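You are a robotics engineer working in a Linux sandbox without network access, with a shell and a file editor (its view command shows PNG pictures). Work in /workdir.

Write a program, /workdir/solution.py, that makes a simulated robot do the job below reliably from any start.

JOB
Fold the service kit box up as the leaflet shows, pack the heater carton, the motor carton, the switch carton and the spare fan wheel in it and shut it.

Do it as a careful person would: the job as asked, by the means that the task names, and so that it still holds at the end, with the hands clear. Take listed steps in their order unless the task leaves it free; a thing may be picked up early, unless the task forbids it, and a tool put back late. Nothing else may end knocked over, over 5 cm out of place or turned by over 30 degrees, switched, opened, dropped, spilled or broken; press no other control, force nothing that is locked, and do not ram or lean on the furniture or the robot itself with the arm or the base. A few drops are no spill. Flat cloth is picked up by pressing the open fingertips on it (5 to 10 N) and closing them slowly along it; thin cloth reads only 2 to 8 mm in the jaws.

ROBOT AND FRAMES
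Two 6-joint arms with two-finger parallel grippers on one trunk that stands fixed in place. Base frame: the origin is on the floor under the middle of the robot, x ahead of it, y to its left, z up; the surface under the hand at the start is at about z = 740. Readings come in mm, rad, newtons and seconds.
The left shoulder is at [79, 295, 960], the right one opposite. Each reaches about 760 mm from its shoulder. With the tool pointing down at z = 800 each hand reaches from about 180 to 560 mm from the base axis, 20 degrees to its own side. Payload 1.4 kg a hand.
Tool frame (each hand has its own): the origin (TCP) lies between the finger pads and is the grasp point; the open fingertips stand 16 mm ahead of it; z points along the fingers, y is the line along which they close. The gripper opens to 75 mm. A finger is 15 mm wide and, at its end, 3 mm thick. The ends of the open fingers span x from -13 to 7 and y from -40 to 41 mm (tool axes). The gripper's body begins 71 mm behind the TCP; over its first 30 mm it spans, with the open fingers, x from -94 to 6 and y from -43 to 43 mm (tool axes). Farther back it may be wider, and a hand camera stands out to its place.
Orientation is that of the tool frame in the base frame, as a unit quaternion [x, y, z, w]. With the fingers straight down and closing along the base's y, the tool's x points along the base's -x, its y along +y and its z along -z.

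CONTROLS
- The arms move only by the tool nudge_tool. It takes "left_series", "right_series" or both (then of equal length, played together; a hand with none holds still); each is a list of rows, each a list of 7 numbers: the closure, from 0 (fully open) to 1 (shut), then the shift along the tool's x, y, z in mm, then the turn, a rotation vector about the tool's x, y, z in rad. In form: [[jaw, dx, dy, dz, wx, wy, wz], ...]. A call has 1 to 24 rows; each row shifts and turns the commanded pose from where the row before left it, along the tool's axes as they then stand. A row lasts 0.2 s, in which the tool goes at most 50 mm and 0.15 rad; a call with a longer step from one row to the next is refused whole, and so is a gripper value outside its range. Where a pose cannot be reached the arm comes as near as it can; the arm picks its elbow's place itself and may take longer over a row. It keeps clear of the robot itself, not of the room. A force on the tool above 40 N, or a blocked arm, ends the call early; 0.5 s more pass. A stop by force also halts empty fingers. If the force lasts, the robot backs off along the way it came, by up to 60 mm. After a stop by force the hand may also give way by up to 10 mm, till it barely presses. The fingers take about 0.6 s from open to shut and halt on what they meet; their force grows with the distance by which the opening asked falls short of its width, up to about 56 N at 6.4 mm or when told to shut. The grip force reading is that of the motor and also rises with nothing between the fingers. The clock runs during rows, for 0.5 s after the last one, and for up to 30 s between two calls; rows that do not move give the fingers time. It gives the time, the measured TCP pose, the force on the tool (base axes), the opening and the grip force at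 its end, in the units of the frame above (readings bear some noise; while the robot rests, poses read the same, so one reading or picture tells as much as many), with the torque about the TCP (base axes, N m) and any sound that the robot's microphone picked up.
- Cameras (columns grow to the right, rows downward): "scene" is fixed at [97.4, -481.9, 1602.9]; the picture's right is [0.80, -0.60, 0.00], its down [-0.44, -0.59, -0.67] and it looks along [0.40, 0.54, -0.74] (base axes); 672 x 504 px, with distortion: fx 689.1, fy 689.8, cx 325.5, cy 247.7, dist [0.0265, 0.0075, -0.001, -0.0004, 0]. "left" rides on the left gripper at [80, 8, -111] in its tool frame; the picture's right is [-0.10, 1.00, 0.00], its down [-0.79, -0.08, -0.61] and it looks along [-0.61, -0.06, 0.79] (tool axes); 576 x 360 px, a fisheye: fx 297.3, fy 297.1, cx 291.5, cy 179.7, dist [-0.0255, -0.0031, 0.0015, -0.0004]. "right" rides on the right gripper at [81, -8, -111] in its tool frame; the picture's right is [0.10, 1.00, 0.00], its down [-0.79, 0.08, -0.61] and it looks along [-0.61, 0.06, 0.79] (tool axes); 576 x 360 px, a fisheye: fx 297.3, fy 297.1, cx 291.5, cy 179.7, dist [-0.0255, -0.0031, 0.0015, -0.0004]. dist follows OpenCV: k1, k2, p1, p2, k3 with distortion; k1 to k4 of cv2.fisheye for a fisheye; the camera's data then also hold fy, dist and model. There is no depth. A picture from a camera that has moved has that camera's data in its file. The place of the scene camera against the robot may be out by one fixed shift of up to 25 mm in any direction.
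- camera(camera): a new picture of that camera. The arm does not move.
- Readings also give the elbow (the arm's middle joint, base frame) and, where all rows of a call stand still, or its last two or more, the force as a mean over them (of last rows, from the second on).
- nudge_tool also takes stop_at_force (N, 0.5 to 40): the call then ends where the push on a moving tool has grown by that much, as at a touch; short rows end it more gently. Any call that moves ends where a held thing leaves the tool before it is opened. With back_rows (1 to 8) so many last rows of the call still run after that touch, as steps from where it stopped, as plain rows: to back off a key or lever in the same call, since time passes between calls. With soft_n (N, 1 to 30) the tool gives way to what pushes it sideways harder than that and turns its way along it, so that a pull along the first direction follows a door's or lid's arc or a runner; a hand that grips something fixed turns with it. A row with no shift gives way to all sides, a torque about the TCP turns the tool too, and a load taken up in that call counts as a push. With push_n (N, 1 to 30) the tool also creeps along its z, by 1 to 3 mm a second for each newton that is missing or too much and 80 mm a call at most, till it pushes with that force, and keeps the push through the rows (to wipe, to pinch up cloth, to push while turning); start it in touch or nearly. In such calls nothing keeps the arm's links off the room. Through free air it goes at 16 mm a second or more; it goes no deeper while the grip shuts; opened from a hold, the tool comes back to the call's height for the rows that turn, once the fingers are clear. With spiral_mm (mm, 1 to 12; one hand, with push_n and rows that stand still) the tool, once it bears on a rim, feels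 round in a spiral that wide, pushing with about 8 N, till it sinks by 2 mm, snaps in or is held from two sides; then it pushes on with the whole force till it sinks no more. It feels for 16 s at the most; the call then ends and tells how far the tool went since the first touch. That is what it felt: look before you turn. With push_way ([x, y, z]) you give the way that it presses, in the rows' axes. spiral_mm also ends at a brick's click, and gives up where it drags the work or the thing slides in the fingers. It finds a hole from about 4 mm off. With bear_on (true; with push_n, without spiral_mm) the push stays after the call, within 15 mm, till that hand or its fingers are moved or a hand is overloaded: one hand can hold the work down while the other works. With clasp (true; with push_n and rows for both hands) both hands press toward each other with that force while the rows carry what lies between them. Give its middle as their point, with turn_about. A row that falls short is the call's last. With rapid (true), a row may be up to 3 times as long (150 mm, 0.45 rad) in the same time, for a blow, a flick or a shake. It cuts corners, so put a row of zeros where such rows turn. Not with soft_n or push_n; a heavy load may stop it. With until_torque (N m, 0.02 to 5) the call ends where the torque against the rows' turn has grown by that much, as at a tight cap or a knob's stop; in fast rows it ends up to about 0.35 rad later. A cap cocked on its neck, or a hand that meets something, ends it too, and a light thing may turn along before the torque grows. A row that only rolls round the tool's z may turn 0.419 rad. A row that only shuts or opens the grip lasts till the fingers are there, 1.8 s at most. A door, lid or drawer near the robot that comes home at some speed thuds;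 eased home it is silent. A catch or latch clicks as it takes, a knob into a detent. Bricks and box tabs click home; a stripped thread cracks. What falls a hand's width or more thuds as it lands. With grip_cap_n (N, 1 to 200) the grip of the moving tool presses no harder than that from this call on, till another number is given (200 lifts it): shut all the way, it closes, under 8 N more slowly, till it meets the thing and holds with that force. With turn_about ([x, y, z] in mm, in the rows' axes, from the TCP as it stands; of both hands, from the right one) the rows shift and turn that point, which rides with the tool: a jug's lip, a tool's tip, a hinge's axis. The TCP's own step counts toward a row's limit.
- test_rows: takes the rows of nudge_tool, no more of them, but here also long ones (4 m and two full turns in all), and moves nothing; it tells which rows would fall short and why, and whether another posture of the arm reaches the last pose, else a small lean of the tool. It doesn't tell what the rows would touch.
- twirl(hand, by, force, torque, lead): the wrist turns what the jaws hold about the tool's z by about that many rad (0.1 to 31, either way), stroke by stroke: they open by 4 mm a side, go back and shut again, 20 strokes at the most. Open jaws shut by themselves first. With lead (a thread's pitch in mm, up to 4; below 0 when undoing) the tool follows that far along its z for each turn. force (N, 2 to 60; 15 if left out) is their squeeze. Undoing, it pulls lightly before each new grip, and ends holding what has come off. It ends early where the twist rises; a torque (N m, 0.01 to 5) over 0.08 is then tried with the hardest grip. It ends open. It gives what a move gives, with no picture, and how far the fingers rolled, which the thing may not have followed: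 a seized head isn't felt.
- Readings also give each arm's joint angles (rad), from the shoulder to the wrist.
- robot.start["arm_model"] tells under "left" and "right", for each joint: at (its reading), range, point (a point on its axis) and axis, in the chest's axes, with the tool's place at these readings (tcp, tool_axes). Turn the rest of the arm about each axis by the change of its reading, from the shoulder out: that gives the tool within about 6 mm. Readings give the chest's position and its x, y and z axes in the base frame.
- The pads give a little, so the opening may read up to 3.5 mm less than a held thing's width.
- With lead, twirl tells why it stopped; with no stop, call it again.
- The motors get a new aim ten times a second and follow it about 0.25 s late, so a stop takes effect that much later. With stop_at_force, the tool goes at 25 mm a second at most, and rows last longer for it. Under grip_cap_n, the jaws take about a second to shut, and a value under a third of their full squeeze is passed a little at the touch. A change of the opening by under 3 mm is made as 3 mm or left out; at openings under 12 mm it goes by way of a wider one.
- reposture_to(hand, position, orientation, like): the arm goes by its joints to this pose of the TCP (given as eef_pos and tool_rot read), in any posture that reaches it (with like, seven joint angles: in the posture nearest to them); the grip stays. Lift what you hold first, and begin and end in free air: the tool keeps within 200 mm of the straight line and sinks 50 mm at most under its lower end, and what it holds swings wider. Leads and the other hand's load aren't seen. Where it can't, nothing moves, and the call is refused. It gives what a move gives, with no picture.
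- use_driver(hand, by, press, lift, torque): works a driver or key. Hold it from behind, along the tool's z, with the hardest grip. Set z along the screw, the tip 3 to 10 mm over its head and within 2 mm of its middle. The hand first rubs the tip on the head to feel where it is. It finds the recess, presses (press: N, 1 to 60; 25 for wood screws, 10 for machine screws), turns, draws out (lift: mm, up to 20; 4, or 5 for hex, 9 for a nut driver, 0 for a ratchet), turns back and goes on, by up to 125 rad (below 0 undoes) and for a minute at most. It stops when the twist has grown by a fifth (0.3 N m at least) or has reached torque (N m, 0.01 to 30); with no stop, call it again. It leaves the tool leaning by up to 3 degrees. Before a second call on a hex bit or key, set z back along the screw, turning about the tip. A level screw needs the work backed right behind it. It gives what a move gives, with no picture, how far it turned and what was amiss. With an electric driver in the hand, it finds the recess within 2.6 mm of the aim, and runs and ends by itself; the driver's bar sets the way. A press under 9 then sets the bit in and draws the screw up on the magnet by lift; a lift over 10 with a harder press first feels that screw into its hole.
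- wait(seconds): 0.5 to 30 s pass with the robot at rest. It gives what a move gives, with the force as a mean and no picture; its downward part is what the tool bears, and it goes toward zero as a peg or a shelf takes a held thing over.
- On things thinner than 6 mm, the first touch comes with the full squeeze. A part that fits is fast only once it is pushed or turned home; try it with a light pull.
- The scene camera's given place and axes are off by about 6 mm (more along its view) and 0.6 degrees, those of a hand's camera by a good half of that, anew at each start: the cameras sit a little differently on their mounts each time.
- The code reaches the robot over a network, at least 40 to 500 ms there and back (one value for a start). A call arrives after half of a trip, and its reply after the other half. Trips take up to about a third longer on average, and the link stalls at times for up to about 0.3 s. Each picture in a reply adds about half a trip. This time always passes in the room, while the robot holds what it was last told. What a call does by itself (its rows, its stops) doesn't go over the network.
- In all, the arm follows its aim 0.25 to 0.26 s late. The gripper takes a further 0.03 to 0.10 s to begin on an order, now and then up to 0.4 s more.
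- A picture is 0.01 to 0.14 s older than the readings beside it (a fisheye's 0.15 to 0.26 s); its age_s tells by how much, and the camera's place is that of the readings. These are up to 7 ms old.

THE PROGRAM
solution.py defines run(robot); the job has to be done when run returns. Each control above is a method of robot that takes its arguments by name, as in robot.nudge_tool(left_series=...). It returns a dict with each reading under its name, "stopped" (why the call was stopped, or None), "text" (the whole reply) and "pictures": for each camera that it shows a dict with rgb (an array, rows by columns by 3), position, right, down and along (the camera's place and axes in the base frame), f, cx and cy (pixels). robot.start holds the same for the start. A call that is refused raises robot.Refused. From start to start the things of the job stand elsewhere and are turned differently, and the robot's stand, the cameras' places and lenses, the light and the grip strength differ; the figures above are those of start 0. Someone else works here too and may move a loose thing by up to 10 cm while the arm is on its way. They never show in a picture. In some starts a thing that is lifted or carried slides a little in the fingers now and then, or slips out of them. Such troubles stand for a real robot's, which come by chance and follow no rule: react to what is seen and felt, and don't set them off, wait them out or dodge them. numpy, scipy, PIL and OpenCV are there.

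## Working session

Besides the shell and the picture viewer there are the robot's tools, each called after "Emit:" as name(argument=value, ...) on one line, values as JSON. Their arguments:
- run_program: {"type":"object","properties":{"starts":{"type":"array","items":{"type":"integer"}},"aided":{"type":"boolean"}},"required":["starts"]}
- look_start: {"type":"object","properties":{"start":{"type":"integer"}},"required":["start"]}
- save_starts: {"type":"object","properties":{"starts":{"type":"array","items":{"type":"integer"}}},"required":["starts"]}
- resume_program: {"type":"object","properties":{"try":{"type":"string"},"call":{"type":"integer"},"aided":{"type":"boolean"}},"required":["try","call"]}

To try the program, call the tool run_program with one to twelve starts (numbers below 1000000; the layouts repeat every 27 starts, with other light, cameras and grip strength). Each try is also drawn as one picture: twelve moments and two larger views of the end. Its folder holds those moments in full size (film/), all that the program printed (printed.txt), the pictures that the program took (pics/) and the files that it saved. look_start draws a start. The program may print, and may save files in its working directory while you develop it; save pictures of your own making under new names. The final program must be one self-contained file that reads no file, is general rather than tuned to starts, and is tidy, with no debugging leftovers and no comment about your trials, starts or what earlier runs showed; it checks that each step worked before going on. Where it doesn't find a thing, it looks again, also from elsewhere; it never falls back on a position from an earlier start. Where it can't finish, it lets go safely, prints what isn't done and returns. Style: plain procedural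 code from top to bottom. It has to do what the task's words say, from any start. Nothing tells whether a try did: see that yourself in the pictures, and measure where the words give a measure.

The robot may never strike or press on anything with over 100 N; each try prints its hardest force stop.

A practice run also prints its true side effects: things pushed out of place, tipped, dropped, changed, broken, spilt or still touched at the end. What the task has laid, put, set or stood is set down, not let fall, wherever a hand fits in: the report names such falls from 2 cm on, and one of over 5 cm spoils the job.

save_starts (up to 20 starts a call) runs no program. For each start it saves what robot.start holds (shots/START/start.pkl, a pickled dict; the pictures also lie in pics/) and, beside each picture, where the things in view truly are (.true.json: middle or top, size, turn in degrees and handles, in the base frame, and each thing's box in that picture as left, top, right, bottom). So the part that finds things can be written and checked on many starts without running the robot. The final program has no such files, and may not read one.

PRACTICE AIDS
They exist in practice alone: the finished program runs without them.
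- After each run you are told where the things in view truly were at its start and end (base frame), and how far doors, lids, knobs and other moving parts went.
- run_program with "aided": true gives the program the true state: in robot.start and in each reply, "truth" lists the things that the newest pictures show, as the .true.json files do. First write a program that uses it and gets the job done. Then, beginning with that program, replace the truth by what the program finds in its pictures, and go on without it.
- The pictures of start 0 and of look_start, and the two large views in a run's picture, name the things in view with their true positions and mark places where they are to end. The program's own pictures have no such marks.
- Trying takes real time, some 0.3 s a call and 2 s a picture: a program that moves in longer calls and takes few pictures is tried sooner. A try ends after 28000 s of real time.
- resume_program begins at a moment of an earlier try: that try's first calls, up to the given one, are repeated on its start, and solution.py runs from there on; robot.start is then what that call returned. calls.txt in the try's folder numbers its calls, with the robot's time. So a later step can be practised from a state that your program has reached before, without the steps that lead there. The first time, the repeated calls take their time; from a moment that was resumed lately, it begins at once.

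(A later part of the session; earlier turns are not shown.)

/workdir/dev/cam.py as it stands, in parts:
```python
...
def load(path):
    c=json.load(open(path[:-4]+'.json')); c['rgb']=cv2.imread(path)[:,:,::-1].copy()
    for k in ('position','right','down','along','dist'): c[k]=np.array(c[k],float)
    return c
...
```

```bash
cd /workdir; cat dev/cam.py dev/vis0.py dev/off.py dev/lg.sh; for n in 032 037 039 040 045 049 067 073 081 083 089; do echo "== $n"; awk 'f{print} /^STATE=/{f=1}' runs/${n}_*/solution.py | cut -c1-420; done
```

```text
import numpy as np, cv2, json, pickle
def load(path):
    c=json.load(open(path[:-4]+'.json')); c['rgb']=cv2.imread(path)[:,:,::-1].copy()
    for k in ('position','right','down','along','dist'): c[k]=np.array(c[k],float)
    return c
def cam_R(c):
    R=np.array([c['right'],c['down'],c['along']],float).T
    u,_,v=np.linalg.svd(R); return u@v
def lens(c,q):
    d=c['dist']
    if c['model']=='fisheye':
        r=np.hypot(q[...,0],q[...,1])+1e-9; t=np.arctan2(r,q[...,2]); t2=t*t
        s=t*(1+t2*(d[0]+t2*(d[1]+t2*(d[2]+t2*d[3]))))/r
        x,y=q[...,0]*s,q[...,1]*s
    else:
        z=np.maximum(q[...,2],1e-3); a,b=q[...,0]/z,q[...,1]/z; r2=a*a+b*b
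        k=1+r2*(d[0]+r2*(d[1]+r2*d[4]))
        x=a*k+2*d[2]*a*b+d[3]*(r2+2*a*a); y=b*k+d[2]*(r2+2*b*b)+2*d[3]*a*b
    return np.stack([c['cx']+c['f']*x,c['cy']+c['fy']*y],-1)
def project(c,P): return lens(c,(np.asarray(P,float)-c['position'])@cam_R(c))
def rays_cam(c,uv):
    uv=np.asarray(uv,float).reshape(-1,1,2); K=np.array([[c['f'],0,c['cx']],[0,c['fy'],c['cy']],[0,0,1]])
    if c['model']=='fisheye':
        x=(uv[:,0,0]-c['cx'])/c['f']; y=(uv[:,0,1]-c['cy'])/c['fy']; td=np.hypot(x,y)+1e-9; t=td.copy(); d=c['dist']
        for _ in range(8):
            t2=t*t; t=td/(1+t2*(d[0]+t2*(d[1]+t2*(d[2]+t2*d[3]))))
        return np.stack([x/td*np.sin(t),y/td*np.sin(t),np.cos(t)],-1)
    n=cv2.undistortPoints(uv,K,c['dist'])[:,0]; q=np.c_[n,np.ones(len(n))]; return q/np.linalg.norm(q,axis=1)[:,None]
def on_plane(c,uv,z):
    d=rays_cam(c,uv)@cam_R(c).T; return c['position']+d*((z-c['position'][2])/d[:,2])[:,None]
def rectify(c,o,yaw,xr,yr,s=3,z=743):
    X,Y=np.meshgrid(np.arange(xr[0],xr[1],1/s),np.arange(yr[1],yr[0],-1/s))
    a=np.radians(yaw); P=np.stack([o[0]+np.cos(a)*X-np.sin(a)*Y,o[1]+np.sin(a)*X+np.cos(a)*Y,X*0+z],-1)
    uv=project(c,P).astype(np.float32)
    return cv2.remap(c['rgb'],uv[...,0],uv[...,1],cv2.INTER_CUBIC)
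def save(p,im): cv2.imwrite(p,np.ascontiguousarray(im[:,:,::-1]))
from scipy.ndimage import map_coordinates, gaussian_filter
MOUNT={'left':(np.array([[-0.0974,0.9952,0.0003],[-0.787,-0.0769,-0.6121],[-0.6092,-0.0598,0.7907]]).T,np.array([80.3,7.9,-110.6])),
 'right':(np.array([[0.0975,0.9952,0.0004],[-0.7867,0.0773,-0.6125],[-0.6096,0.0595,0.7905]]).T,np.array([80.5,-7.8,-111.6]))}
def finger_model():
    Z=np.array([15.,14,12,10,8,6,4,2,0,-3,-6,-10,-14,-18,-22,-26,-30,-35,-40,-45])
    T=np.array([2.4,2.6,3.0,3.3,3.7,4.0,4.4,4.7,5.1,5.6,6.2,6.9,8.4,10.1,11.8,13.4,15.1,17.2,19.3,21.3])
    T=(37.5+T)*(1+2.8/(148+(Z-16)*.79))-37.5
    ZF=np.array([10.,6,2,-2,-6,-10,-15,-20,-25,-30,-35,-40]); XF=np.array([-13.6,-16.9,-20.2,-22.7,-25.2,-27.7,-30.7,-34.0,-37.0,-40.1,-44.6,-48.1])+2.5
    P=[];Tn=[];N=[]
    for sg in (1,-1):
        for i,z in enumerate(Z): P.append([5,sg*(37.5+T[i]),z]); Tn.append([0,sg*np.gradient(T,Z)[i],1]); N.append([0,sg,0])
        for i,z in enumerate(ZF): P.append([XF[i],sg*37.5,z]); Tn.append([np.gradient(XF,ZF)[i],0,1]); N.append([-1,0,0])
        for k in (1.4,1.7,2.): P.append([5,sg*(37.5+k),16]); Tn.append([0,1,0]); N.append([0,0,1])
    return np.array(P),np.array(Tn),np.array(N)
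def calibrate(h,c):
    R0,p0=MOUNT[h]; R0=Ro.from_matrix(R0).as_matrix()
    P,Tn,N=finger_model(); im=c['rgb'].astype(np.float32); g=gaussian_filter(np.log(im.max(2)+10),0.6); lin=gaussian_filter(im.max(2),.5)
    f=lambda x,X:lens(c,(X-p0-x[3:])@(Ro.from_rotvec(x[:3]).as_matrix()@R0))
    def normals(x):
        u=f(x,P); t=f(x,P+Tn*.1)-u; n=np.c_[t[:,1],-t[:,0]]; n/=np.linalg.norm(n,axis=1)[:,None]; n*=np.sign(((f(x,P+N*.1)-u)*n).sum(1))[:,None]; return u,n
    best=-1e9; n=normals(np.zeros(6))[1]
    for a in np.arange(-12,12.1,1.5):
      for b in np.arange(-12,12.1,1.5):
        for d in (-6,0,6):
            y=np.r_[0,0,0,R0@[a,b,d]]; u=lens(c,(P-p0-y[3:])@R0); S=lambda q:map_coordinates(g,q.T[::-1],order=1)
            sc=np.clip(S(u+2.5*n)-S(u-2*n),-.5,.5).sum()
            if sc>best: best,x=sc,y
    for rg in (6,3,2):
        u,n=normals(x); s=np.arange(-rg,rg+.01,.1); smp=lambda d:map_coordinates(lin,[(u[:,1,None]+n[:,1,None]*(s+d)),(u[:,0,None]+n[:,0,None]*(s+d))],order=1)
        sc=smp(.75)-smp(-.75); k=sc.argmax(1); good=(sc.max(1)>12)&(k>0)&(k<len(s)-1); tg=u+n*s[k][:,None]
        for it in range(4):
            r=((f(x,P)-tg)*n).sum(1); J=np.array([(((f(x+e,P)-tg)*n).sum(1)-r)/e.sum() for e in np.diag([1e-4]*3+[1e-2]*3)]).T
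            w=good/(1+(r/(rg/4))**2)/.4**2; L=np.diag([1/.005**2]*3+[1/3.**2]*3)
            x=x-np.linalg.solve(J.T@(J*w[:,None])+L,J.T@(w*r)+L@x)
    return Ro.from_rotvec(x[:3]).as_matrix()@R0,p0+x[3:],(good&(abs(r)<1)).mean()
def outline(step=4,skip=()):
    P=[];N=[]
    polys=[np.array(v[3],np.float32) for v in PANELS.values()]
    for name,poly in list(zip(PANELS,polys))+[('slot',np.array(s,np.float32)) for s in SLOTS]:
        if name in skip: continue
        for a,b in zip(poly,np.roll(poly,-1,0)):
            L=np.linalg.norm(b-a)
            if L<8: continue
            n=np.array([b[1]-a[1],a[0]-b[0]])/L
            for t in (np.arange(int(L/step))+0.5)/int(L/step):
                p=a+(b-a)*t
                if name!='slot' and any(cv2.pointPolygonTest(q,tuple(map(float,p+n*d)),False)>=0 for q in polys for d in (1,4)): continue
                P.append([*p,3]);N.append([*n,0])
    return np.array(P,float),np.array(N,float)
def flatfit(c,Rc,pc,PN,ranges=(25,12,6,3,3)):
    P0,N=PN
    im=c['rgb'].astype(np.float32); g=gaussian_filter(im[...,0],0.6); ok=gaussian_filter(im[...,0]-im[...,2]*1.15,1)
    for rg in ranges:
        P=P0.copy(); P[((pc-P)*N).sum(1)>0,2]=1.5
        f=lambda R,p,X:lens(c,(X-p)@R)
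        u=f(Rc,pc,P); t=f(Rc,pc,P+np.cross(N,[0,0,1]))-u; n=np.c_[t[:,1],-t[:,0]]; n/=np.linalg.norm(n,axis=1)[:,None]; n*=np.sign(((f(Rc,pc,P+N)-u)*n).sum(1))[:,None]
        s=np.arange(-rg,rg+.01,.25); smp=lambda I,d:map_coordinates(I,[(u[:,1,None]+n[:,1,None]*(s+d)),(u[:,0,None]+n[:,0,None]*(s+d))],order=1,cval=0)
        sc=(smp(g,-.75)-smp(g,.75))*(smp(ok,-2.5)>20)*(smp(g,2.5)>0)
        k=sc.argmax(1); d=s[k]; good=(sc.max(1)>20)&(k>0)&(k<len(s)-1)&(smp(im[...,1]-im[...,0],4)[np.arange(len(k)),k]>10)
        tg=u+n*d[:,None]
        for it in range(5):
            r=((f(Rc,pc,P)-tg)*n).sum(1); J=[]
            for j in range(6):
                e=np.zeros(6); e[j]=1e-3 if j<3 else 1e-1
                J.append((((f(Ro.from_rotvec(e[:3]).as_matrix()@Rc,pc+e[3:],P)-tg)*n).sum(1)-r)/e[j])
            J=np.array(J).T; w=good/(1+(r/(rg/4))**2)
            x=-np.linalg.solve(J.T@(J*w[:,None])+np.diag([100]*3+[.01]*3),J.T@(w*r)); Rc=Ro.from_rotvec(x[:3]).as_matrix()@Rc; pc=pc+x[3:]
    return Rc,pc,good,r
KP=np.array([80,80,80,10,10,10.])
import pickle,glob,sys
for f in ('kin','cam','box','vis0','lib','geo','ops'): exec(open(f'/workdir/dev/{f}.py').read())
S.cal={h:np.zeros(9) for h in HANDS}; S.ang={}; S.tipped=False
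def setbox(x,y,yaw): S.box=(np.array([x,y,TABLE]),rot(UP,yaw))
def things(k):
    t=json.load(open(f'/workdir/shots/{k}/pics/000_scene.true.json')); return {x['name']:x for x in t.get('things',t)}
def why(h,t):
    q,res,J=ik(h,*t[:2]); m=np.minimum(q-LO,HI-q); d={**{f'j{i+1}':v for i,v in enumerate(m)},'far':res/100,'body':(min(J[2][0],J[3][0])-165)/200,'table':(hand_points(t)[HAND[:,2]<-45,2].min()-TABLE)/100}
    k=min(d,key=d.get); return f'{k}={d[k]:.2f}'
#!/bin/bash
# lg.sh [extra grep -v words]
X=""; for w in "$@"; do X="$X| $w "; done
cat /workdir/runs/$(ls /workdir/runs | tail -1)/log.txt | grep -v -E " near | home | over | up | hold |\| err|resync| close | ease $X" | awk '{ if ($2 ~ /^[lr]:/) {sub(/.*\|/,"        |"); if (length($0)>12) print} else print }' | sed -E 's/ o0 g4.//g; s/ \| +$//' | cut -c1-160 | tail -${N:-70}
== 032
def run(robot):
    begin(robot,STATE)
    for name,spots in (('sideR',[(86.5,-35),(86.5,0),(86.5,35)]),('sideL',[(-86.5,-35),(-86.5,0),(-86.5,35)])):
        truebox(); sc,h,_,d=scoops(name,spots)[0]; log('=== scoop',name,round(sc,2),h,d); go_home(other(h)); ratchet(h,name,*d,90)
        dump(name)
== 037
def run(robot):
    begin(robot,STATE); pic('scene'); truebox()
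    for e,h,spots in (('f','left',[((0,93,3),0),((0,150,3),.05),((0,45,3),0)]),('b','right',[((0,-93,3),0),((0,-45,3),0)])):
        k=other(h); go_home(h); H=holds(k,spots,skip=('floor','back','lid','front','top','inner')); first=True
        for n in ('R','L'):
            name=e+'ear'+n; w,hk=pair(ear_options(name,h,145),H); log('=== ear',name)
            if first: hold(k,*hk[3]); H=[hk]; first=False
            fold_ear(h,name,w[3],145)
        retract(k); dump('ears_'+e)
== 039
FLAT=('floor','back','lid','front','top')
def run(robot):
    begin(robot,STATE); pic('scene'); truebox()
    o=[x for x in scoops('inner',[(15,-125),(-15,-125),(0,-125)],('left',))]; sc,h,_,d=o[0]; log('=== scoop',sc,d); go_home(other(h)); ratchet(h,'inner',*d[:3],min(d[3],42),25)
    dump('lift')
    for name,s in (('sideR',1),('sideL',-1)):
        H=sum([holds(k,[((-s*45,y,3),abs(y)/1000) for y in (-45,0,45)]+[((-s*30,93,3),.1),((-s*30,-93,3),.1)],skip=FLAT) for k in HANDS],[]); H.sort(key=lambda o:-o[0])
        w,hk=pair(fold_options(name,[(s*86.5,y) for y in (-35,0,35)],150),H); log('=== side',name)
        go_home(w[1]); hold(hk[1],*hk[3]); fold(w[1],name,*w[3],150); go_home(w[1]); retract(hk[1]); go_home(hk[1])
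    dump('sides')
    for e,h,spots in (('b','right',[((0,-93,3),0),((0,-45,3),0)]),('f','left',[((0,93,3),0),((0,150,3),.05),((0,45,3),0)])):
        k=other(h); go_home(h); H=holds(k,spots,skip=FLAT); first=True
        for n in ('R','L'):
            name=e+'ear'+n; w,hk=pair(ear_options(name,h,145),H); log('=== ear',name)
            if first: hold(k,*hk[3]); H=[hk]; first=False
            fold_ear(h,name,w[3],145)
        retract(k)
    dump('ears')
    w,hk=pair(roll_options(('left',)),holds('right',[((x,y,3),abs(x)/1000) for x in (-30,0,30) for y in (10,25)])); go_home('left'); hold('right',*hk[3]); roll('left',w[3]); retract('right'); dump('tray')
== 040
FLAT=('floor','back','lid','front','top')
def run(robot):
    begin(robot,STATE); pic('scene'); truebox()
    w,hk=pair(roll_options(('left',)),holds('right',[((x,y,3),abs(x)/1000) for x in (-30,0,30) for y in (10,25)])); go_home('left'); hold('right',*hk[3]); S.show=('left',)
    for n in ('sideL','sideR'): nudge('left',pair(nudge_side('left',n),[hk])[0][2])
    dump('nudged')
    roll('left',w[3]); retract('right'); dump('tray')
== 045
def heel(x,sx,lam,z,w,F=0):
    R=rot(EY,-sx*lam+1e-9)@frame(-UP,EX*sx); a=np.array([x,-65.,z]); c=a+R@[-90,0,-87]
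    return inbox(a-16*R[:,2],R,w,-UP*F,c)
def run(robot):
    begin(robot,STATE); h='left'; S.show=(h,); x=58
    R0=upright('inner',16,-1); a,b=roll_ways(R0,x)
    #log([round(reach(h,t),2) for t in a+b],cKDTree(swept(h,b)).query(swept('right',[S.want['right']]))[0].min())
    def go(tag,t,**k): move(tag,step=4,turn=.06,**{h:[t,t,t]},**k); pic(h); status('')
    for a in ((8,15,38,12,3,10),(8,22,38,20,3,5),(10,32,38,22,3),(14,45,38,20,2),(18,55,38,16,1)): go('press',straddle(R0,x,*a))
    dump('pressed')
    go('squeeze',straddle(R0,x,25,68,38,6,wc=0))
    go('ease',heel(x,1,16,22,13)); go('lean',heel(x,1,27,22,13)); dump('lean')
    for F in (8,16,22,28,33): go('heel%d'%F,heel(x,1,27,17,13,F))
    go('squeeze',heel(x,1,27,17,0,30))
    go('off',heel(x,1,27,22,0,0)); go('open',heel(x,1,27,24,40,0))
== 049
SP={'wingR':[(82,196)],'wingL':[(-82,196)],'flap':[(0,246),(35,246),(-35,246)]}
def run(robot):
    begin(robot,STATE); h='left'; S.show=(h,); x=58
    def go(tag,t,**k): move(tag,step=4,turn=.06,**{h:[t]*5},**k); pic(h); status('')
    go('heel',heel(x,1,27,17,13,14)); go('heel',heel(x,1,27,17,13,26))
    for k in range(4):
        go('pump',heel(x,1,27,17,8,27)); c='click' in S.r['text']
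        go('pump',heel(x,1,27,17,13,27))
        if c or 'click' in S.r['text']: break
    go('grip',heel(x,1,27,23,0,0)); retract('right',90); go_home('right'); pic('scene'); truebox()
    carry(h,(395,105),183); retract(h,80,30); go_home(h); pic('scene'); status(''); truebox(); dump('front')
    for n in SP:
        _,h,_,d=scoops(n,SP[n])[0]; log(n,h,d); go_home(other(h)); ratchet(h,n,*d)
        w,k=pair(fold_options(n,SP[n],168),lid_holds()); go_home(w[1]); S.show=HANDS; hold(k[1],*k[3]); fold(w[1],n,*w[3],168); retract(k[1]); go_home(k[1]); go_home(w[1]); pic('scene'); truebox(); dump(n)
== 067
def run(robot):
    begin(robot,STATE); F,K='left','right'; S.n=323; S.tipped=False; S.cmd[F]=read(F); S.want[F]=way(*now(F)); S.jaw[F]=.6; S.dirty={F}
    go_home(F); go_home(K); pic('scene'); truebox(); status('')
    held=False; go_home(shift_box((395,55,181))); pic('scene'); truebox(); status(''); dump('seated')
    for n in ('wingL','wingR','flap'):
        if not held:
            w,k=pair(scoops(n,SP[n],[K]),holds(F,[((x,-35,3),0) for x in (-40,0,40)])); hold(F,*k[3]); held=True
        o=choose(scoops(n,SP[n],[K])); log(n,o[1],o[3]); ratchet(K,n,*o[3],goal=60); pic(K); truebox(); status('')
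    dump('three')
    o=choose(twist_options('flap',SP['flap'],[K])); at,R0,far=o[3]; log(o[0],at,far); P=lambda *a,**k:flap_way(at,R0,*a,**k); f=S.ang['flap']+8
    swing('over',**{K:P(0,0,f,40,60)}); move('down',step=12,**{K:P(0,0,f,40)}); move('grip',grip_cap_n=40,**{K:[P(0,0,f,0)]*5})
    move('twist',step=12,turn=.09,**{K:[P(0,0,x,0,F=-UP*4) for x in (105,130,far,far)]}); pic(K); status('')
    move('back',step=12,turn=.1,**{K:[P(0,0,120,0,F=-UP*2),P(0,0,85,0)]})
    move('lift',step=12,turn=.1,**{K:[P(15,4,80,0),P(30,7,75,0),P(45,10,70,0),P(45,10,70,0)]}); pic(K); status('')
    move('lower',step=12,turn=.1,**{K:[P(30,5,75,0),P(18,3,80,0),P(18,3,80,34),P(18,3,80,34)]}); move('out',step=12,grip_cap_n=200,**{K:P(18,3,80,34,60)}); pic(K); truebox(); status(''); dump('lifted')
== 073
def run(robot):
    begin(robot,STATE); F,K='left','right'; S.dirty={K}; resync(K)
    for n in ('bearR','bearL'):
        w,k=pair(sorted(sum([ear_options(n,h,172) for h in HANDS],[]),key=lambda o:-o[0]),sorted(sum([holds(h,[((x,y,3),0) for x in (-45,0,45) for y in (-35,0)]) for h in HANDS],[]),key=lambda o:-o[0])); hold(k[1],*k[3]); fold_ear(w[1],n,w[3],172); retract(k[1],90); go_home(F); go_home(K); pic('scene'); truebox(); status('')
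    dump('ears')
    k=choose([k for k in holds(F,[((0,-25,3),0),((0,-10,3),.05)]) if (S.box[1].T@k[2][0][1])[1,2]>.35 and abs((S.box[1].T@k[2][0][1])[0,2])<.25]); hold(F,*k[3]); S.show=(K,)
    sh=(10,0); a,b,c=lid_ways(*sh)
    swing('over',**{K:a[0]}); move('down',step=8,**{K:a[1]}); move('under',step=5,**{K:a[2]}); pic(K); status('')
    W=[lid_load(*x[:3],0,sh,x[3]) for x in ((14,8,114,52),(30,12,110,48),(48,15,106,40),(65,20,100,34),(78,22,95,30))]
    for t in (W[:3],W[3:]): move('raise',step=10,**{K:t}); pic(K); status('')
    first=way(*lid_load(38,11,108,0,sh,42,0,25)[:3]); move('back',step=12,**{K:[way(*t[:3]) for t in W[-2:1:-1]]+[first]})
    retract(F,90); pic('scene'); truebox(); status('')
    k=choose(fork_options(F)); fs=k[3]; S.show=(F,); swing('over',**{F:k[2][0]}); move('fork',step=10,**{F:k[2][1]}); trace('fork',F,[k[2][2]]*2,step=8); pic(F); status(''); pic('scene'); truebox(); log(fs); dump('fork'); S.show=(K,)
    W=[lid_load(*x[:3],90,sh,*x[3:]) for x in ((52,13,108,38),(65,22,106,28),(78,34,104,20),(88,48,102,14,2),(88,60,100,10,4),(86,70,100,8,5),(86,78,100,6,5),(86,82,100,4,5),(88,88,100,4,4),(90,91,100,4,6))]
    for i,t in enumerate(W):
        move('shut',step=8,**{K:[t]*2}); pic('scene'); status('')
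        if 4<=i<=7:
            p,R,w=S.want[F][:3]; move('wiggle',step=12,**{F:[way(p+S.box[1][:,0]*d,R,w) for d in (12,-12,12,-12,0)]}); pic('scene'); status('')
        if i==7: dump('in'); S.show=HANDS; move('out',step=8,**{F:[fork_way(fs,24,22),fork_way(fs,24,70)]}); S.show=(K,)
    move('press',step=6,**{K:[lid_load(90,91,100,90,sh,4,12)]*4}); pic('scene'); status(''); dump('shut'); S.show=HANDS
    retract(K,30); wait(2); pic('scene'); status('')
== 081
def run(robot):
    begin(robot,STATE); F,K='left','right'; retract(F,90); go_home(F); go_home(K); pic('scene'); truebox()
    for n in ('bearR','bearL'):
        w,k=pair(sorted(sum([ear_options(n,h,172) for h in HANDS],[]),key=lambda o:-o[0]),sorted(sum([holds(h,[((x,y,3),0) for x in (-45,0,45) for y in (-35,0)]) for h in HANDS],[]),key=lambda o:-o[0])); hold(k[1],*k[3]); fold_ear(w[1],n,w[3],172); retract(k[1],90); go_home(F); go_home(K); pic('scene'); truebox(); status('')
    dump('ears')
    for n in ('wingR','wingL'):
        w,k=pair(iron_options(n,SP[n],[K]),holds(F,[((x,-35,3),0) for x in (-40,0,40)])); log(w[3]); hold(F,*k[3])
        iron(K,n,*w[3]); retract(F,90); go_home(F); go_home(K); pic('scene'); truebox(); status('')
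    dump('ironed')
    k=choose([k for k in holds(F,[((0,-25,3),0),((0,-10,3),.05)]) if (S.box[1].T@k[2][0][1])[1,2]>.35 and abs((S.box[1].T@k[2][0][1])[0,2])<.25]); hold(F,*k[3]); S.show=(K,)
    sh=(10,0); a,b,c=lid_ways(*sh)
    swing('over',**{K:a[0]}); move('down',step=8,**{K:a[1]}); move('under',step=5,**{K:a[2]}); pic(K); status('')
    W=[lid_load(*x[:3],0,sh,x[3]) for x in ((14,8,114,52),(30,12,110,48),(48,15,106,40),(62,22,100,34),(76,26,100,28),(86,28,100,24))]
    for t in (W[:3],W[3:]): move('raise',step=10,**{K:t}); pic(K); status('')
    first=way(*lid_load(38,16,108,0,sh,42,0,25)[:3]); move('back',step=12,**{K:[way(*t[:3]) for t in W[-3:1:-1]]+[first]})
    retract(F,90); retract(K,90); go_home(F); go_home(K); pic('scene'); truebox(); status('')
    for n in list(ITEMS)[:2]: pack(n,0)
    dump('packed')
== 083
def run(robot):
    begin(robot,STATE); F,K='left','right'; pic('scene'); truebox()
    k=choose(fork_options(F)); fs=k[3]; S.show=(F,); swing('over',**{F:k[2][0]}); move('fork',step=10,**{F:k[2][1]}); trace('fork',F,[k[2][2]]*2,step=8); S.show=(K,)
    f=S.ang['flap']+5; LIFT=((15,4,58),(30,9,52),(42,13,46),(52,16,40))
    o=choose(ranked([(K,[flap_way((0,246),upright('flap',l,fl),0,0,f,40,60),flap_way((0,246),upright('flap',l,fl),0,0,f,40),flap_way((0,246),upright('flap',l,fl),*LIFT[-1],3)],abs(l)/200,upright('flap',l,fl)) for l in range(-24,25,8) for fl in (1,-1)])); log(o[0])
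    P=lambda *a,**k:flap_way((0,246),o[3],*a,**k)
    swing('over',**{K:P(0,0,f,40,60)}); move('down',step=12,**{K:P(0,0,f,40)}); move('grip',grip_cap_n=40,**{K:[P(0,0,f,0)]*5})
    move('lift',step=12,turn=.1,**{K:[P(*x,0) for x in LIFT+LIFT[-1:]]}); pic('scene'); status('')
    move('lower',step=12,turn=.1,**{K:[P(38,12,50,0),P(18,7,52,0),P(18,7,52,34),P(18,7,52,34)]}); move('out',step=12,grip_cap_n=200,**{K:P(18,7,52,34,60)}); pic('scene'); truebox(); status(''); dump('lifted')
    sh=choose(back_options(K))[3]; b,g=S.ang['back'],S.ang['lid']; first=back_way(b,g,52,sh,k=0,s=112); first=way(first[0]+S.box[1]@[0,40,0],*first[1:3])
    swing('over',**{K:lifted(first,110)}); move('down',step=12,**{K:first})
    move('under',step=8,**{K:[back_way(b,g,52,sh,k=0,s=112),back_way(b+12,g+4,50,sh,k=.5,s=105),back_way(48,16,48,sh,s=85)]}); pic('scene'); status('')
    for x in OVER[1:-1]: move('shut',step=8,**{K:[back_way(*x,sh)]*2}); pic('scene'); status('')
    dump('over'); S.show=HANDS
    move('out',step=8,**{F:[fork_way(fs,30),fork_way(fs,30,25),fork_way(fs,30,70)]}); move('shut',step=8,**{K:[back_way(*OVER[-1],sh)]*2}); pic('scene'); truebox(); status('')
    fr=front_options(F)[0][3]; g=S.ang['lid']; f=S.ang['flap']; swing('over',**{F:tuck_way(fr,g,f,45,0)}); move('near',step=8,**{F:tuck_way(fr,g,f,4,0)}); dump('ready')
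    for gg,th,dn in ((g,70,0),(66,85,0),(67,97,0),(68,106,0),(73,106,2),(78,103,4)):
        t=tuck_way(fr,gg,th,down=dn,k=.8); N=(S.box[1].T@t[3])[1]
        move('tuck',step=6,**{F:[t]*2,K:[back_way(89,gg,33,sh,stop=max(0,N-4),k=.8)]*2}); pic('scene'); status('')
    dump('in')
    move('off',step=8,**{F:[tuck_way(fr,78,95,k=0),tuck_way(fr,78,90,40,0)],K:[back_way(89,78,31,sh,more=150)]*2}); pic('scene'); status('')
    for gg in (85,90): move('press',step=6,**{K:[back_way(89,gg,28,sh,more=350)]*3}); pic('scene'); status('')
    dump('shut'); move('off',step=6,**{K:[back_way(89,90,28,sh,k=0),back_way(89,90,28,sh,k=0,gap=30)]}); wait(3); pic('scene'); status('')
== 089
def run(robot):
    begin(robot,STATE); F,K='left','right'; fs=(24,0,1); sh=(0,1); p,R=S.want[F][:2]; shift={h:np.zeros(3) for h in HANDS}
    move('out',step=8,**{F:[way(p,R,30),way(p-25*R[:,2],R),horn_way(fs,-125,z=80)]}); pic('scene'); truebox()
    move("shut",step=8,**{K:[back_way(88,65,34,sh)]*2}); pic('scene'); truebox(); status('')
    trace2('near',{F:[horn_way(fs,-100,z=70)]},shift,step=8); dump('ready')
    for y,z,N,gg in ((-72,70,1,65),(-60,70,3,65),(-50,70,5,65),(-49,68,5.5,66),(-49,57,5.5,73),(-49,46,5,79)):
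        shift[K]=np.zeros(3); trace2('tuck',{F:[horn_way(fs,y,N,z)]*2,K:[back_way(88,gg,34,sh,more=(gg-65)*12,stop=N/3)]*2},shift,gain=.6,step=6); pic('scene'); status('')
    dump('in')
    move('off',step=6,**{F:[horn_way(fs,-54,2,z=48),horn_way(fs,-62,z=62),horn_way(fs,-110,z=80)],K:[back_way(88,80,32,sh,more=200)]*3}); pic('scene'); status('')
    for gg in (85,90): move('press',step=6,**{K:[back_way(89,gg,28,sh,more=350)]*3}); pic('scene'); status('')
    dump('shut'); move('off',step=6,**{K:[back_way(89,90,28,sh,k=0),back_way(89,90,28,sh,k=0,gap=30)]}); retract(K,60); wait(3); pic('scene'); status('')
```

View /workdir/start0/pics/000_scene.png

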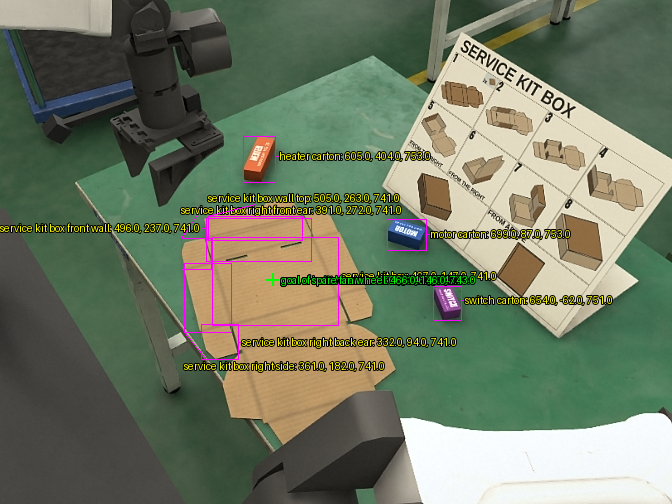

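```bash
cd /workdir; for n in 042 043 044; do echo "== $n"; head -3 runs/${n}_*/calls.txt | cut -c1-100; awk 'f{print} /^STATE=/{f=1}' runs/${n}_*/solution.py | cut -c1-300; done; for n in 043 045 049; do echo "== log $n"; cat runs/${n}_*/log.txt | grep -v -E " near | home | over | up |\| err|resync" | awk '{ if ($2 ~ /^[lr]:/) {sub(/.*\|/,"        |"); if (length($0)>12) print} else print }' | cut -c1-150 | head -34; done
```

```text
== 042
1 3.1 s nudge_tool
2 6.3 s nudge_tool
3 6.4 s camera
def run(robot):
    begin(robot,STATE); h='left'; S.show=(h,)
    w,hk=pair(roll_options((h,)),[(.2,'right',[S.want['right']],0)]); R0,x=w[3]; roll(h,R0,x); dump('flat_top')
    def go(tag,*a,**k): t=straddle(R0,x,*a,**k); move(tag,step=4,turn=.06,**{h:[t,t,t]}); pic(h); status('')
    go('press',8,15,38,12,3,10); go('press',8,22,38,20,3,5); go('press',10,32,38,22,3); go('press',14,45,38,20,2); go('press',18,55,38,16,1); dump('pressed')
    for i in range(3):
        go('squeeze',25,68,38,15,wc=0); w=opening(h); go('ease',25,68,38,15,wc=w+8)
    retract(h,70,45); pic(h); status('')
== 043
1 3.1 s nudge_tool
2 6.3 s nudge_tool
3 6.4 s camera
def heel(x,sx,lam,z,w,F=0):
    R=rot(EY,-sx*lam+1e-9)@frame(-UP,EX*sx); a=np.array([x,-65.5,z]); c=a+R@[-90,0,-87]
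    return inbox(a-16*R[:,2],R,w,-UP*F,c)
def run(robot):
    begin(robot,STATE); h='left'; S.show=(h,)
    R0=frame(-UP,EX)
    def go(tag,t,**k): move(tag,step=5,turn=.06,**{h:[t,t,t]},**k); pic(h); status('')
    go('squeeze',straddle(R0,0,25,68,38,6,wc=0))
    go('ease',heel(0,1,0,18,14)); dump('rolled')
    log(cKDTree(swept(h,[heel(58,1,27,18,12)])).query(swept('right',[S.want['right']]))[0].min())
    go('slide',heel(30,1,12,22,14)); go('slide',heel(58,1,27,26,14)); dump('lean')
    go('pinch',heel(58,1,27,22,0),grip_cap_n=8)
    for F in (8,16,24,30,35): go('heel%d'%F,heel(58,1,27,17,0,F))
    go('off',heel(58,1,27,22,0,0)); go('open',heel(58,1,27,24,40,0))
== 044
1 3.1 s nudge_tool
2 6.3 s nudge_tool
3 6.4 s camera
def heel(x,sx,lam,z,w,F=0):
    R=rot(EY,-sx*lam+1e-9)@frame(-UP,EX*sx); a=np.array([x,-65.,z]); c=a+R@[-90,0,-87]
    return inbox(a-16*R[:,2],R,w,-UP*F,c)
def run(robot):
    begin(robot,STATE); h='left'; S.show=(h,); x=58
    R0=upright('inner',16,-1); a,b=roll_ways(R0,x)
    log([round(reach(h,t),2) for t in a+b],cKDTree(swept(h,b)).query(swept('right',[S.want['right']]))[0].min())
    roll(h,R0,x); dump('flat_top')
    def go(tag,t,**k): move(tag,step=4,turn=.06,**{h:[t,t,t]},**k); pic(h); status('')
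    for a in ((8,15,38,12,3,10),(8,22,38,20,3,5),(10,32,38,22,3),(14,45,38,20,2),(18,55,38,16,1)): go('press',straddle(R0,x,*a))
    dump('pressed')
    go('squeeze',straddle(R0,x,25,68,38,6,wc=0))
    go('ease',heel(x,1,16,22,13)); go('lean',heel(x,1,27,22,13)); dump('lean')
    for F in (8,16,22,28,33): go('heel%d'%F,heel(x,1,27,17,13,F))
    go('squeeze',heel(x,1,27,17,0,30))
    go('off',heel(x,1,27,22,0,0)); go('open',heel(x,1,27,24,40,0))
== log 043
#287 squeeze l:[-1,-66,23] e[-1,-5,1] F[-2,2,5] o8 g57 | 408 28 741 y-169 t0 iwl=124 wt=55 fwl=91 rs=87 ls=87
#289 ease l:[-2,-64,22] e[-2,1,4] F[-2,1,1] o13 g6 |  iwl=122 wt=49
   DUMP rolled 290
43.77065678572996
#291 slide l:[3,-63,23] e[-26,2,1] F[-2,0,1] o12 g4 | 407 28 741 y-169 t0 wt=50
#293 slide l:[21,-64,23] e[-35,1,-2] F[-4,-2,2] o12 g5 | 403 29 741 y-166 t0 wt=50
   DUMP lean 294
#295 pinch l:[22,-66,22] e[-34,-1,1] F[-4,-2,3] o8 g42 |  wt=57
#297 heel8 l:[22,-66,21] e[-34,-1,5] F[-7,0,12] o8 g43 |  wt=58
#299 heel16 l:[25,-67,20] e[-32,-2,3] F[-9,1,19] o8 g43 |  iwl=121
#301 heel24 l:[24,-67,18] e[-33,-3,2] F[-6,3,2] o10 g5 | 401 31 742 y-166 t0 iwl=119 wt=59 rbe=78 STOP stopped in row 6 (left hand): the force on the 
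   DUMP None 301
== log 045
#277 press l:[58,-55,51] e[0,-3,6] F[1,-2,13] o43 g0 | 408 28 741 y-169 t0 wt=12 iwl=80 rs=79 lfe=98
#279 press l:[58,-57,48] e[0,-4,5] F[0,-3,20] o43 g1 |  rfe=96 wt=11 iwl=90 rs=80 lfe=97 ls=81
#281 press l:[55,-52,29] e[-3,2,-9] F[2,1,16] o38 g2 |  rfe=90 iwl=110 wt=19 fwl=90 rs=83 lfe=90 ls=83
#283 press l:[59,-53,25] e[1,3,-7] F[-1,1,1] o32 g6 | 405 26 743 y-168 t1 iwl=114 wt=30 bwl=1 rs=85 ls=85 STOP stopped in row 3 (left hand): the held 
#284 press+ l:[46,-57,2] e[-11,-1,-29] F[2,1,11] o33 g1 | 407 26 741 y-169 t0 iwl=123 wt=29 rs=86 ls=86
#286 press l:[48,-56,6] e[-9,2,-20] F[0,1,0] o28 g3 | 406 27 742 y-169 t0 wt=30 STOP stopped in row 4 (left hand): the held thing left the tool; the c
#287 press+ l:[47,-58,5] e[-10,0,-21] F[-5,5,0] o28 g2 | 407 30 742 y-169 t0 wt=31 STOP stopped in row 1 (left hand): the held thing left the tool; th
#288 press++ l:[45,-59,3] e[-12,-1,-23] F[2,0,9] o28 g2 | 407 30 741 y-169 t0 wt=30
   DUMP pressed 289
#290 squeeze l:[48,-67,5] e[-9,-6,-17] F[-1,1,1] o8 g60 | 407 29 741 y-169 t0 fwl=91 iwl=123 wt=57 rs=88 ls=88
#292 ease l:[51,-66,10] e[-6,-1,-11] F[-7,3,-6] o11 g5 | 407 30 741 y-169 t0 iwl=121 wt=55
#294 lean l:[52,-66,22] e[-5,-1,0] F[3,-2,3] o12 g6 |  wt=52
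   DUMP lean 295
#296 heel8 l:[53,-67,21] e[-5,-1,4] F[1,-1,10] o12 g5 |  iwl=120 wt=53
#298 heel16 l:[53,-67,20] e[-5,-2,3] F[2,-1,19] o12 g4 |  iwl=118 wt=56
#300 heel22 l:[53,-67,19] e[-4,-2,2] F[0,-1,24] o12 g3 |  iwl=106 wt=69 rs=88 ls=88
#302 heel28 l:[55,-68,16] e[-3,-3,-1] F[-2,0,28] o12 g3 |  fwl=90
#304 heel33 l:[56,-70,13] e[-2,-4,-3] F[0,0,31] o12 g3 |  
#306 squeeze l:[56,-71,14] e[-1,-5,-3] F[-1,0,29] o9 g60 |  iwl=107 wt=73
#308 off l:[53,-68,21] e[-5,-3,-1] F[4,-3,0] o8 g60 |  
#310 open l:[55,-67,23] e[-3,-2,-1] F[-1,0,-1] o40 g0 |  iwl=109 wt=70
== log 049
#296 heel l:[53,-67,21] e[-5,-2,4] F[2,-3,17] o12 g4 | 407 30 741 y-169 t0 iwl=118 wt=56
#298 heel l:[54,-68,17] e[-3,-3,0] F[0,0,27] o12 g3 |  iwl=106 fwl=90 wt=70 rs=88 ls=88
#300 pump l:[55,-69,17] e[-3,-3,0] F[-2,0,27] o10 g24 |  iwl=109
        |  iwl=110
#302 pump l:[55,-69,16] e[-3,-4,-1] F[2,-1,27] o13 g0 |  iwl=96 wt=84 rs=89 ls=89
      >> heard: click, click
      >> heard: click, click
#304 grip l:[53,-67,19] e[-4,-2,-3] F[0,-1,0] o9 g41 |  iwl=94 wt=87
#309 carry l:[44,-147,19] e[1,2,-1] F[-1,1,0] o9 g42 | 392 101 742 y-177 t0 
   DUMP front 312
wingR right ((82, 196), -12, -1, 36)
  stroke 0 36
#315 down r:[103,198,2] e[1,2,-1] F[-1,0,21] o57 g0 |  
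#316 close r:[107,199,1] e[5,2,-2] F[2,-1,21] o38 g10 | 391 96 742 y-177 t0 
#317 tilt r:[103,196,15] e[5,0,-1] F[1,1,15] o33 g0 | 391 96 742 y-178 t0 rlw=1
#319 ease r:[101,197,16] e[-2,1,-2] F[-3,-1,-1] o57 g0 | 393 97 742 y-176 t0 rlw=4
  stroke 4 36
#321 down r:[104,197,1] e[1,1,-1] F[-1,-1,21] o57 g0 |  
#322 close r:[106,199,1] e[3,2,-2] F[0,-1,20] o39 g13 | 392 97 742 y-176 t0 
#323 tilt r:[101,197,16] e[3,1,0] F[3,1,17] o36 g13 |  rlw=43
#325 ease r:[101,198,15] e[-1,1,-4] F[-2,-1,-1] o57 g0 |  rlw=17
  stroke 17 36
#327 down r:[103,199,1] e[1,2,-2] F[-3,0,21] o54 g0 |  
#328 close r:[103,198,1] e[3,2,-2] F[0,0,20] o42 g10 | 391 96 742 y-176 t0 
#329 tilt r:[99,197,15] e[0,1,-1] F[1,1,16] o36 g10 |  rlw=57
#331 ease r:[101,198,15] e[-1,2,-3] F[-3,-1,-2] o57 g0 |  rlw=25
  stroke 25 36
#333 down r:[102,200,1] e[1,3,-2] F[-2,-2,19] o54 g0 |  
#334 close r:[103,199,1] e[4,3,-2] F[4,0,20] o39 g11 | 390 95 742 y-176 t0 
#335 tilt r:[99,197,15] e[1,1,-1] F[1,2,16] o33 g11 |  rlw=66
#337 ease r:[101,199,15] e[-1,2,-3] F[-2,-2,-1] o57 g0 | 391 94 742 y-176 t0 rlw=32
  stroke 32 36
#339 down r:[101,199,1] e[1,3,-2] F[-2,0,21] o50 g0 |  
#340 close r:[96,201,1] e[-2,5,-2] F[1,0,16] o26 g3 | 389 93 742 y-177 t0 rlw=57
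```

```bash
cd /workdir
python3 - <<'E'
import json,glob,numpy as np
names={}
for k in range(27):
    T={}
    for c in ('scene','left','right'):
        t=json.load(open(f'shots/{k}/pics/000_{c}.true.json')); t=t.get('things',t) if isinstance(t,dict) else t
        for x in t: T[x['name']]=x
    for n in T: names[n]=names.get(n,0)+1
    f=lambda n:(f"{int(T[n]['centre'][0])},{int(T[n]['centre'][1])},{int(T[n].get('yaw',0))}" if n in T else '?')
    print(k,*[f(n).ljust(14) for n in ('service kit box','heater carton','motor carton','switch carton','spare fan wheel')],*[n[:8]+f(n) for n in T if 'leaf' in n])
    if k==0: print({n:T[n] for n in T if 'leaf' in n or n=='heater carton' or n=='service kit box'})
print({n:v for n,v in names.items() if not n.startswith('service')})
E
```

```text
0 467,147,162    605,404,41     699,87,119     654,-62,-114   519,-305,-149 
{'service kit box': {'name': 'service kit box', 'centre': [467.0, 147.0, 741.0], 'size': [173.0, 138.0, 3.0], 'yaw': 162.0, 'tilt': 0, 'foot_top_z': [740.0, 743.0], 'box': [538, 147, 600, 236]}, 'heater carton': {'name': 'heater carton', 'centre': [605.0, 404.0, 753.0], 'size': [100.0, 34.0, 26.0], 'yaw': 41.0, 'tilt': 0, 'foot_top_z': [740.0, 766.0], 'box': [577, 227, 596, 260]}}
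1 511,88,179     481,478,80     572,407,-8     534,-333,137   454,-291,149  
2 456,-67,-170   696,70,-30     268,73,128     260,-146,-55   301,-318,-27  
3 475,-21,-168   529,262,134    389,259,144    357,-325,-134  568,-410,53   
4 454,202,-157   342,440,-126   687,346,70     424,-135,-19   657,-297,80   
5 423,6,172      442,275,2      692,149,-20    465,-357,-180  513,-282,-163 
6 533,-31,151    529,322,145    349,339,-160   574,-357,-2    625,-237,-135 
7 468,103,-165   442,449,-112   761,452,-88    412,-212,-134  377,-316,142  
8 424,187,26     595,535,-94    645,148,-15    486,-315,115   346,-251,64   
9 484,-34,-152   422,252,-146   713,84,162     432,-364,141   401,-283,-90  
10 454,-14,-33    425,335,-28    245,333,87     271,-198,157   480,-258,-17  
11 476,96,-149    379,539,-112   506,407,155    343,-269,163   380,-144,146  
12 515,-73,38     657,289,54     633,182,-94    472,-325,164   390,-333,-94  
13 434,150,177    377,499,-176   574,391,-86    313,-214,-41   586,-106,8    
14 480,86,-173    370,356,-175   560,330,-53    300,-122,-45   638,-204,2    
15 455,-31,157    677,142,-161   319,290,-105   545,-570,-120  292,-404,-169 
16 496,13,10      593,374,65     462,330,46     407,-293,-152  555,-395,-97  
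17 402,181,8      611,357,-172   478,480,19     533,-162,16    307,-187,47   
18 337,145,139    315,459,-169   564,453,35     408,-160,-38   532,-163,121  
19 365,-55,-177   357,214,-95    585,-88,95     570,-512,172   539,-348,-37  
20 490,21,-8      511,430,3      337,398,-62    294,-43,53     549,-240,71   
21 422,133,-158   424,477,109    576,374,105    602,-188,72    644,131,-22   
22 442,-182,-14   449,270,-89    654,211,-115   509,-365,104   591,-410,-56  
23 440,39,-20     471,377,165    614,411,65     407,-181,-27   444,-367,85   
24 506,156,-177   287,259,127    503,417,134    625,-267,-132  354,-341,-115 
25 519,36,114     375,425,74     588,378,171    598,-238,86    324,-224,-99  
26 411,146,-173   345,362,-177   616,331,-78    382,-192,-148  296,-179,173  
{'heater carton': 27, 'motor carton': 27, 'switch carton': 27, 'spare fan wheel': 27, 'yellow banded nozzle': 5, 'blue banded nozzle': 5, 'red banded nozzle': 4, 'green banded nozzle': 2, 'white banded nozzle': 1}
```

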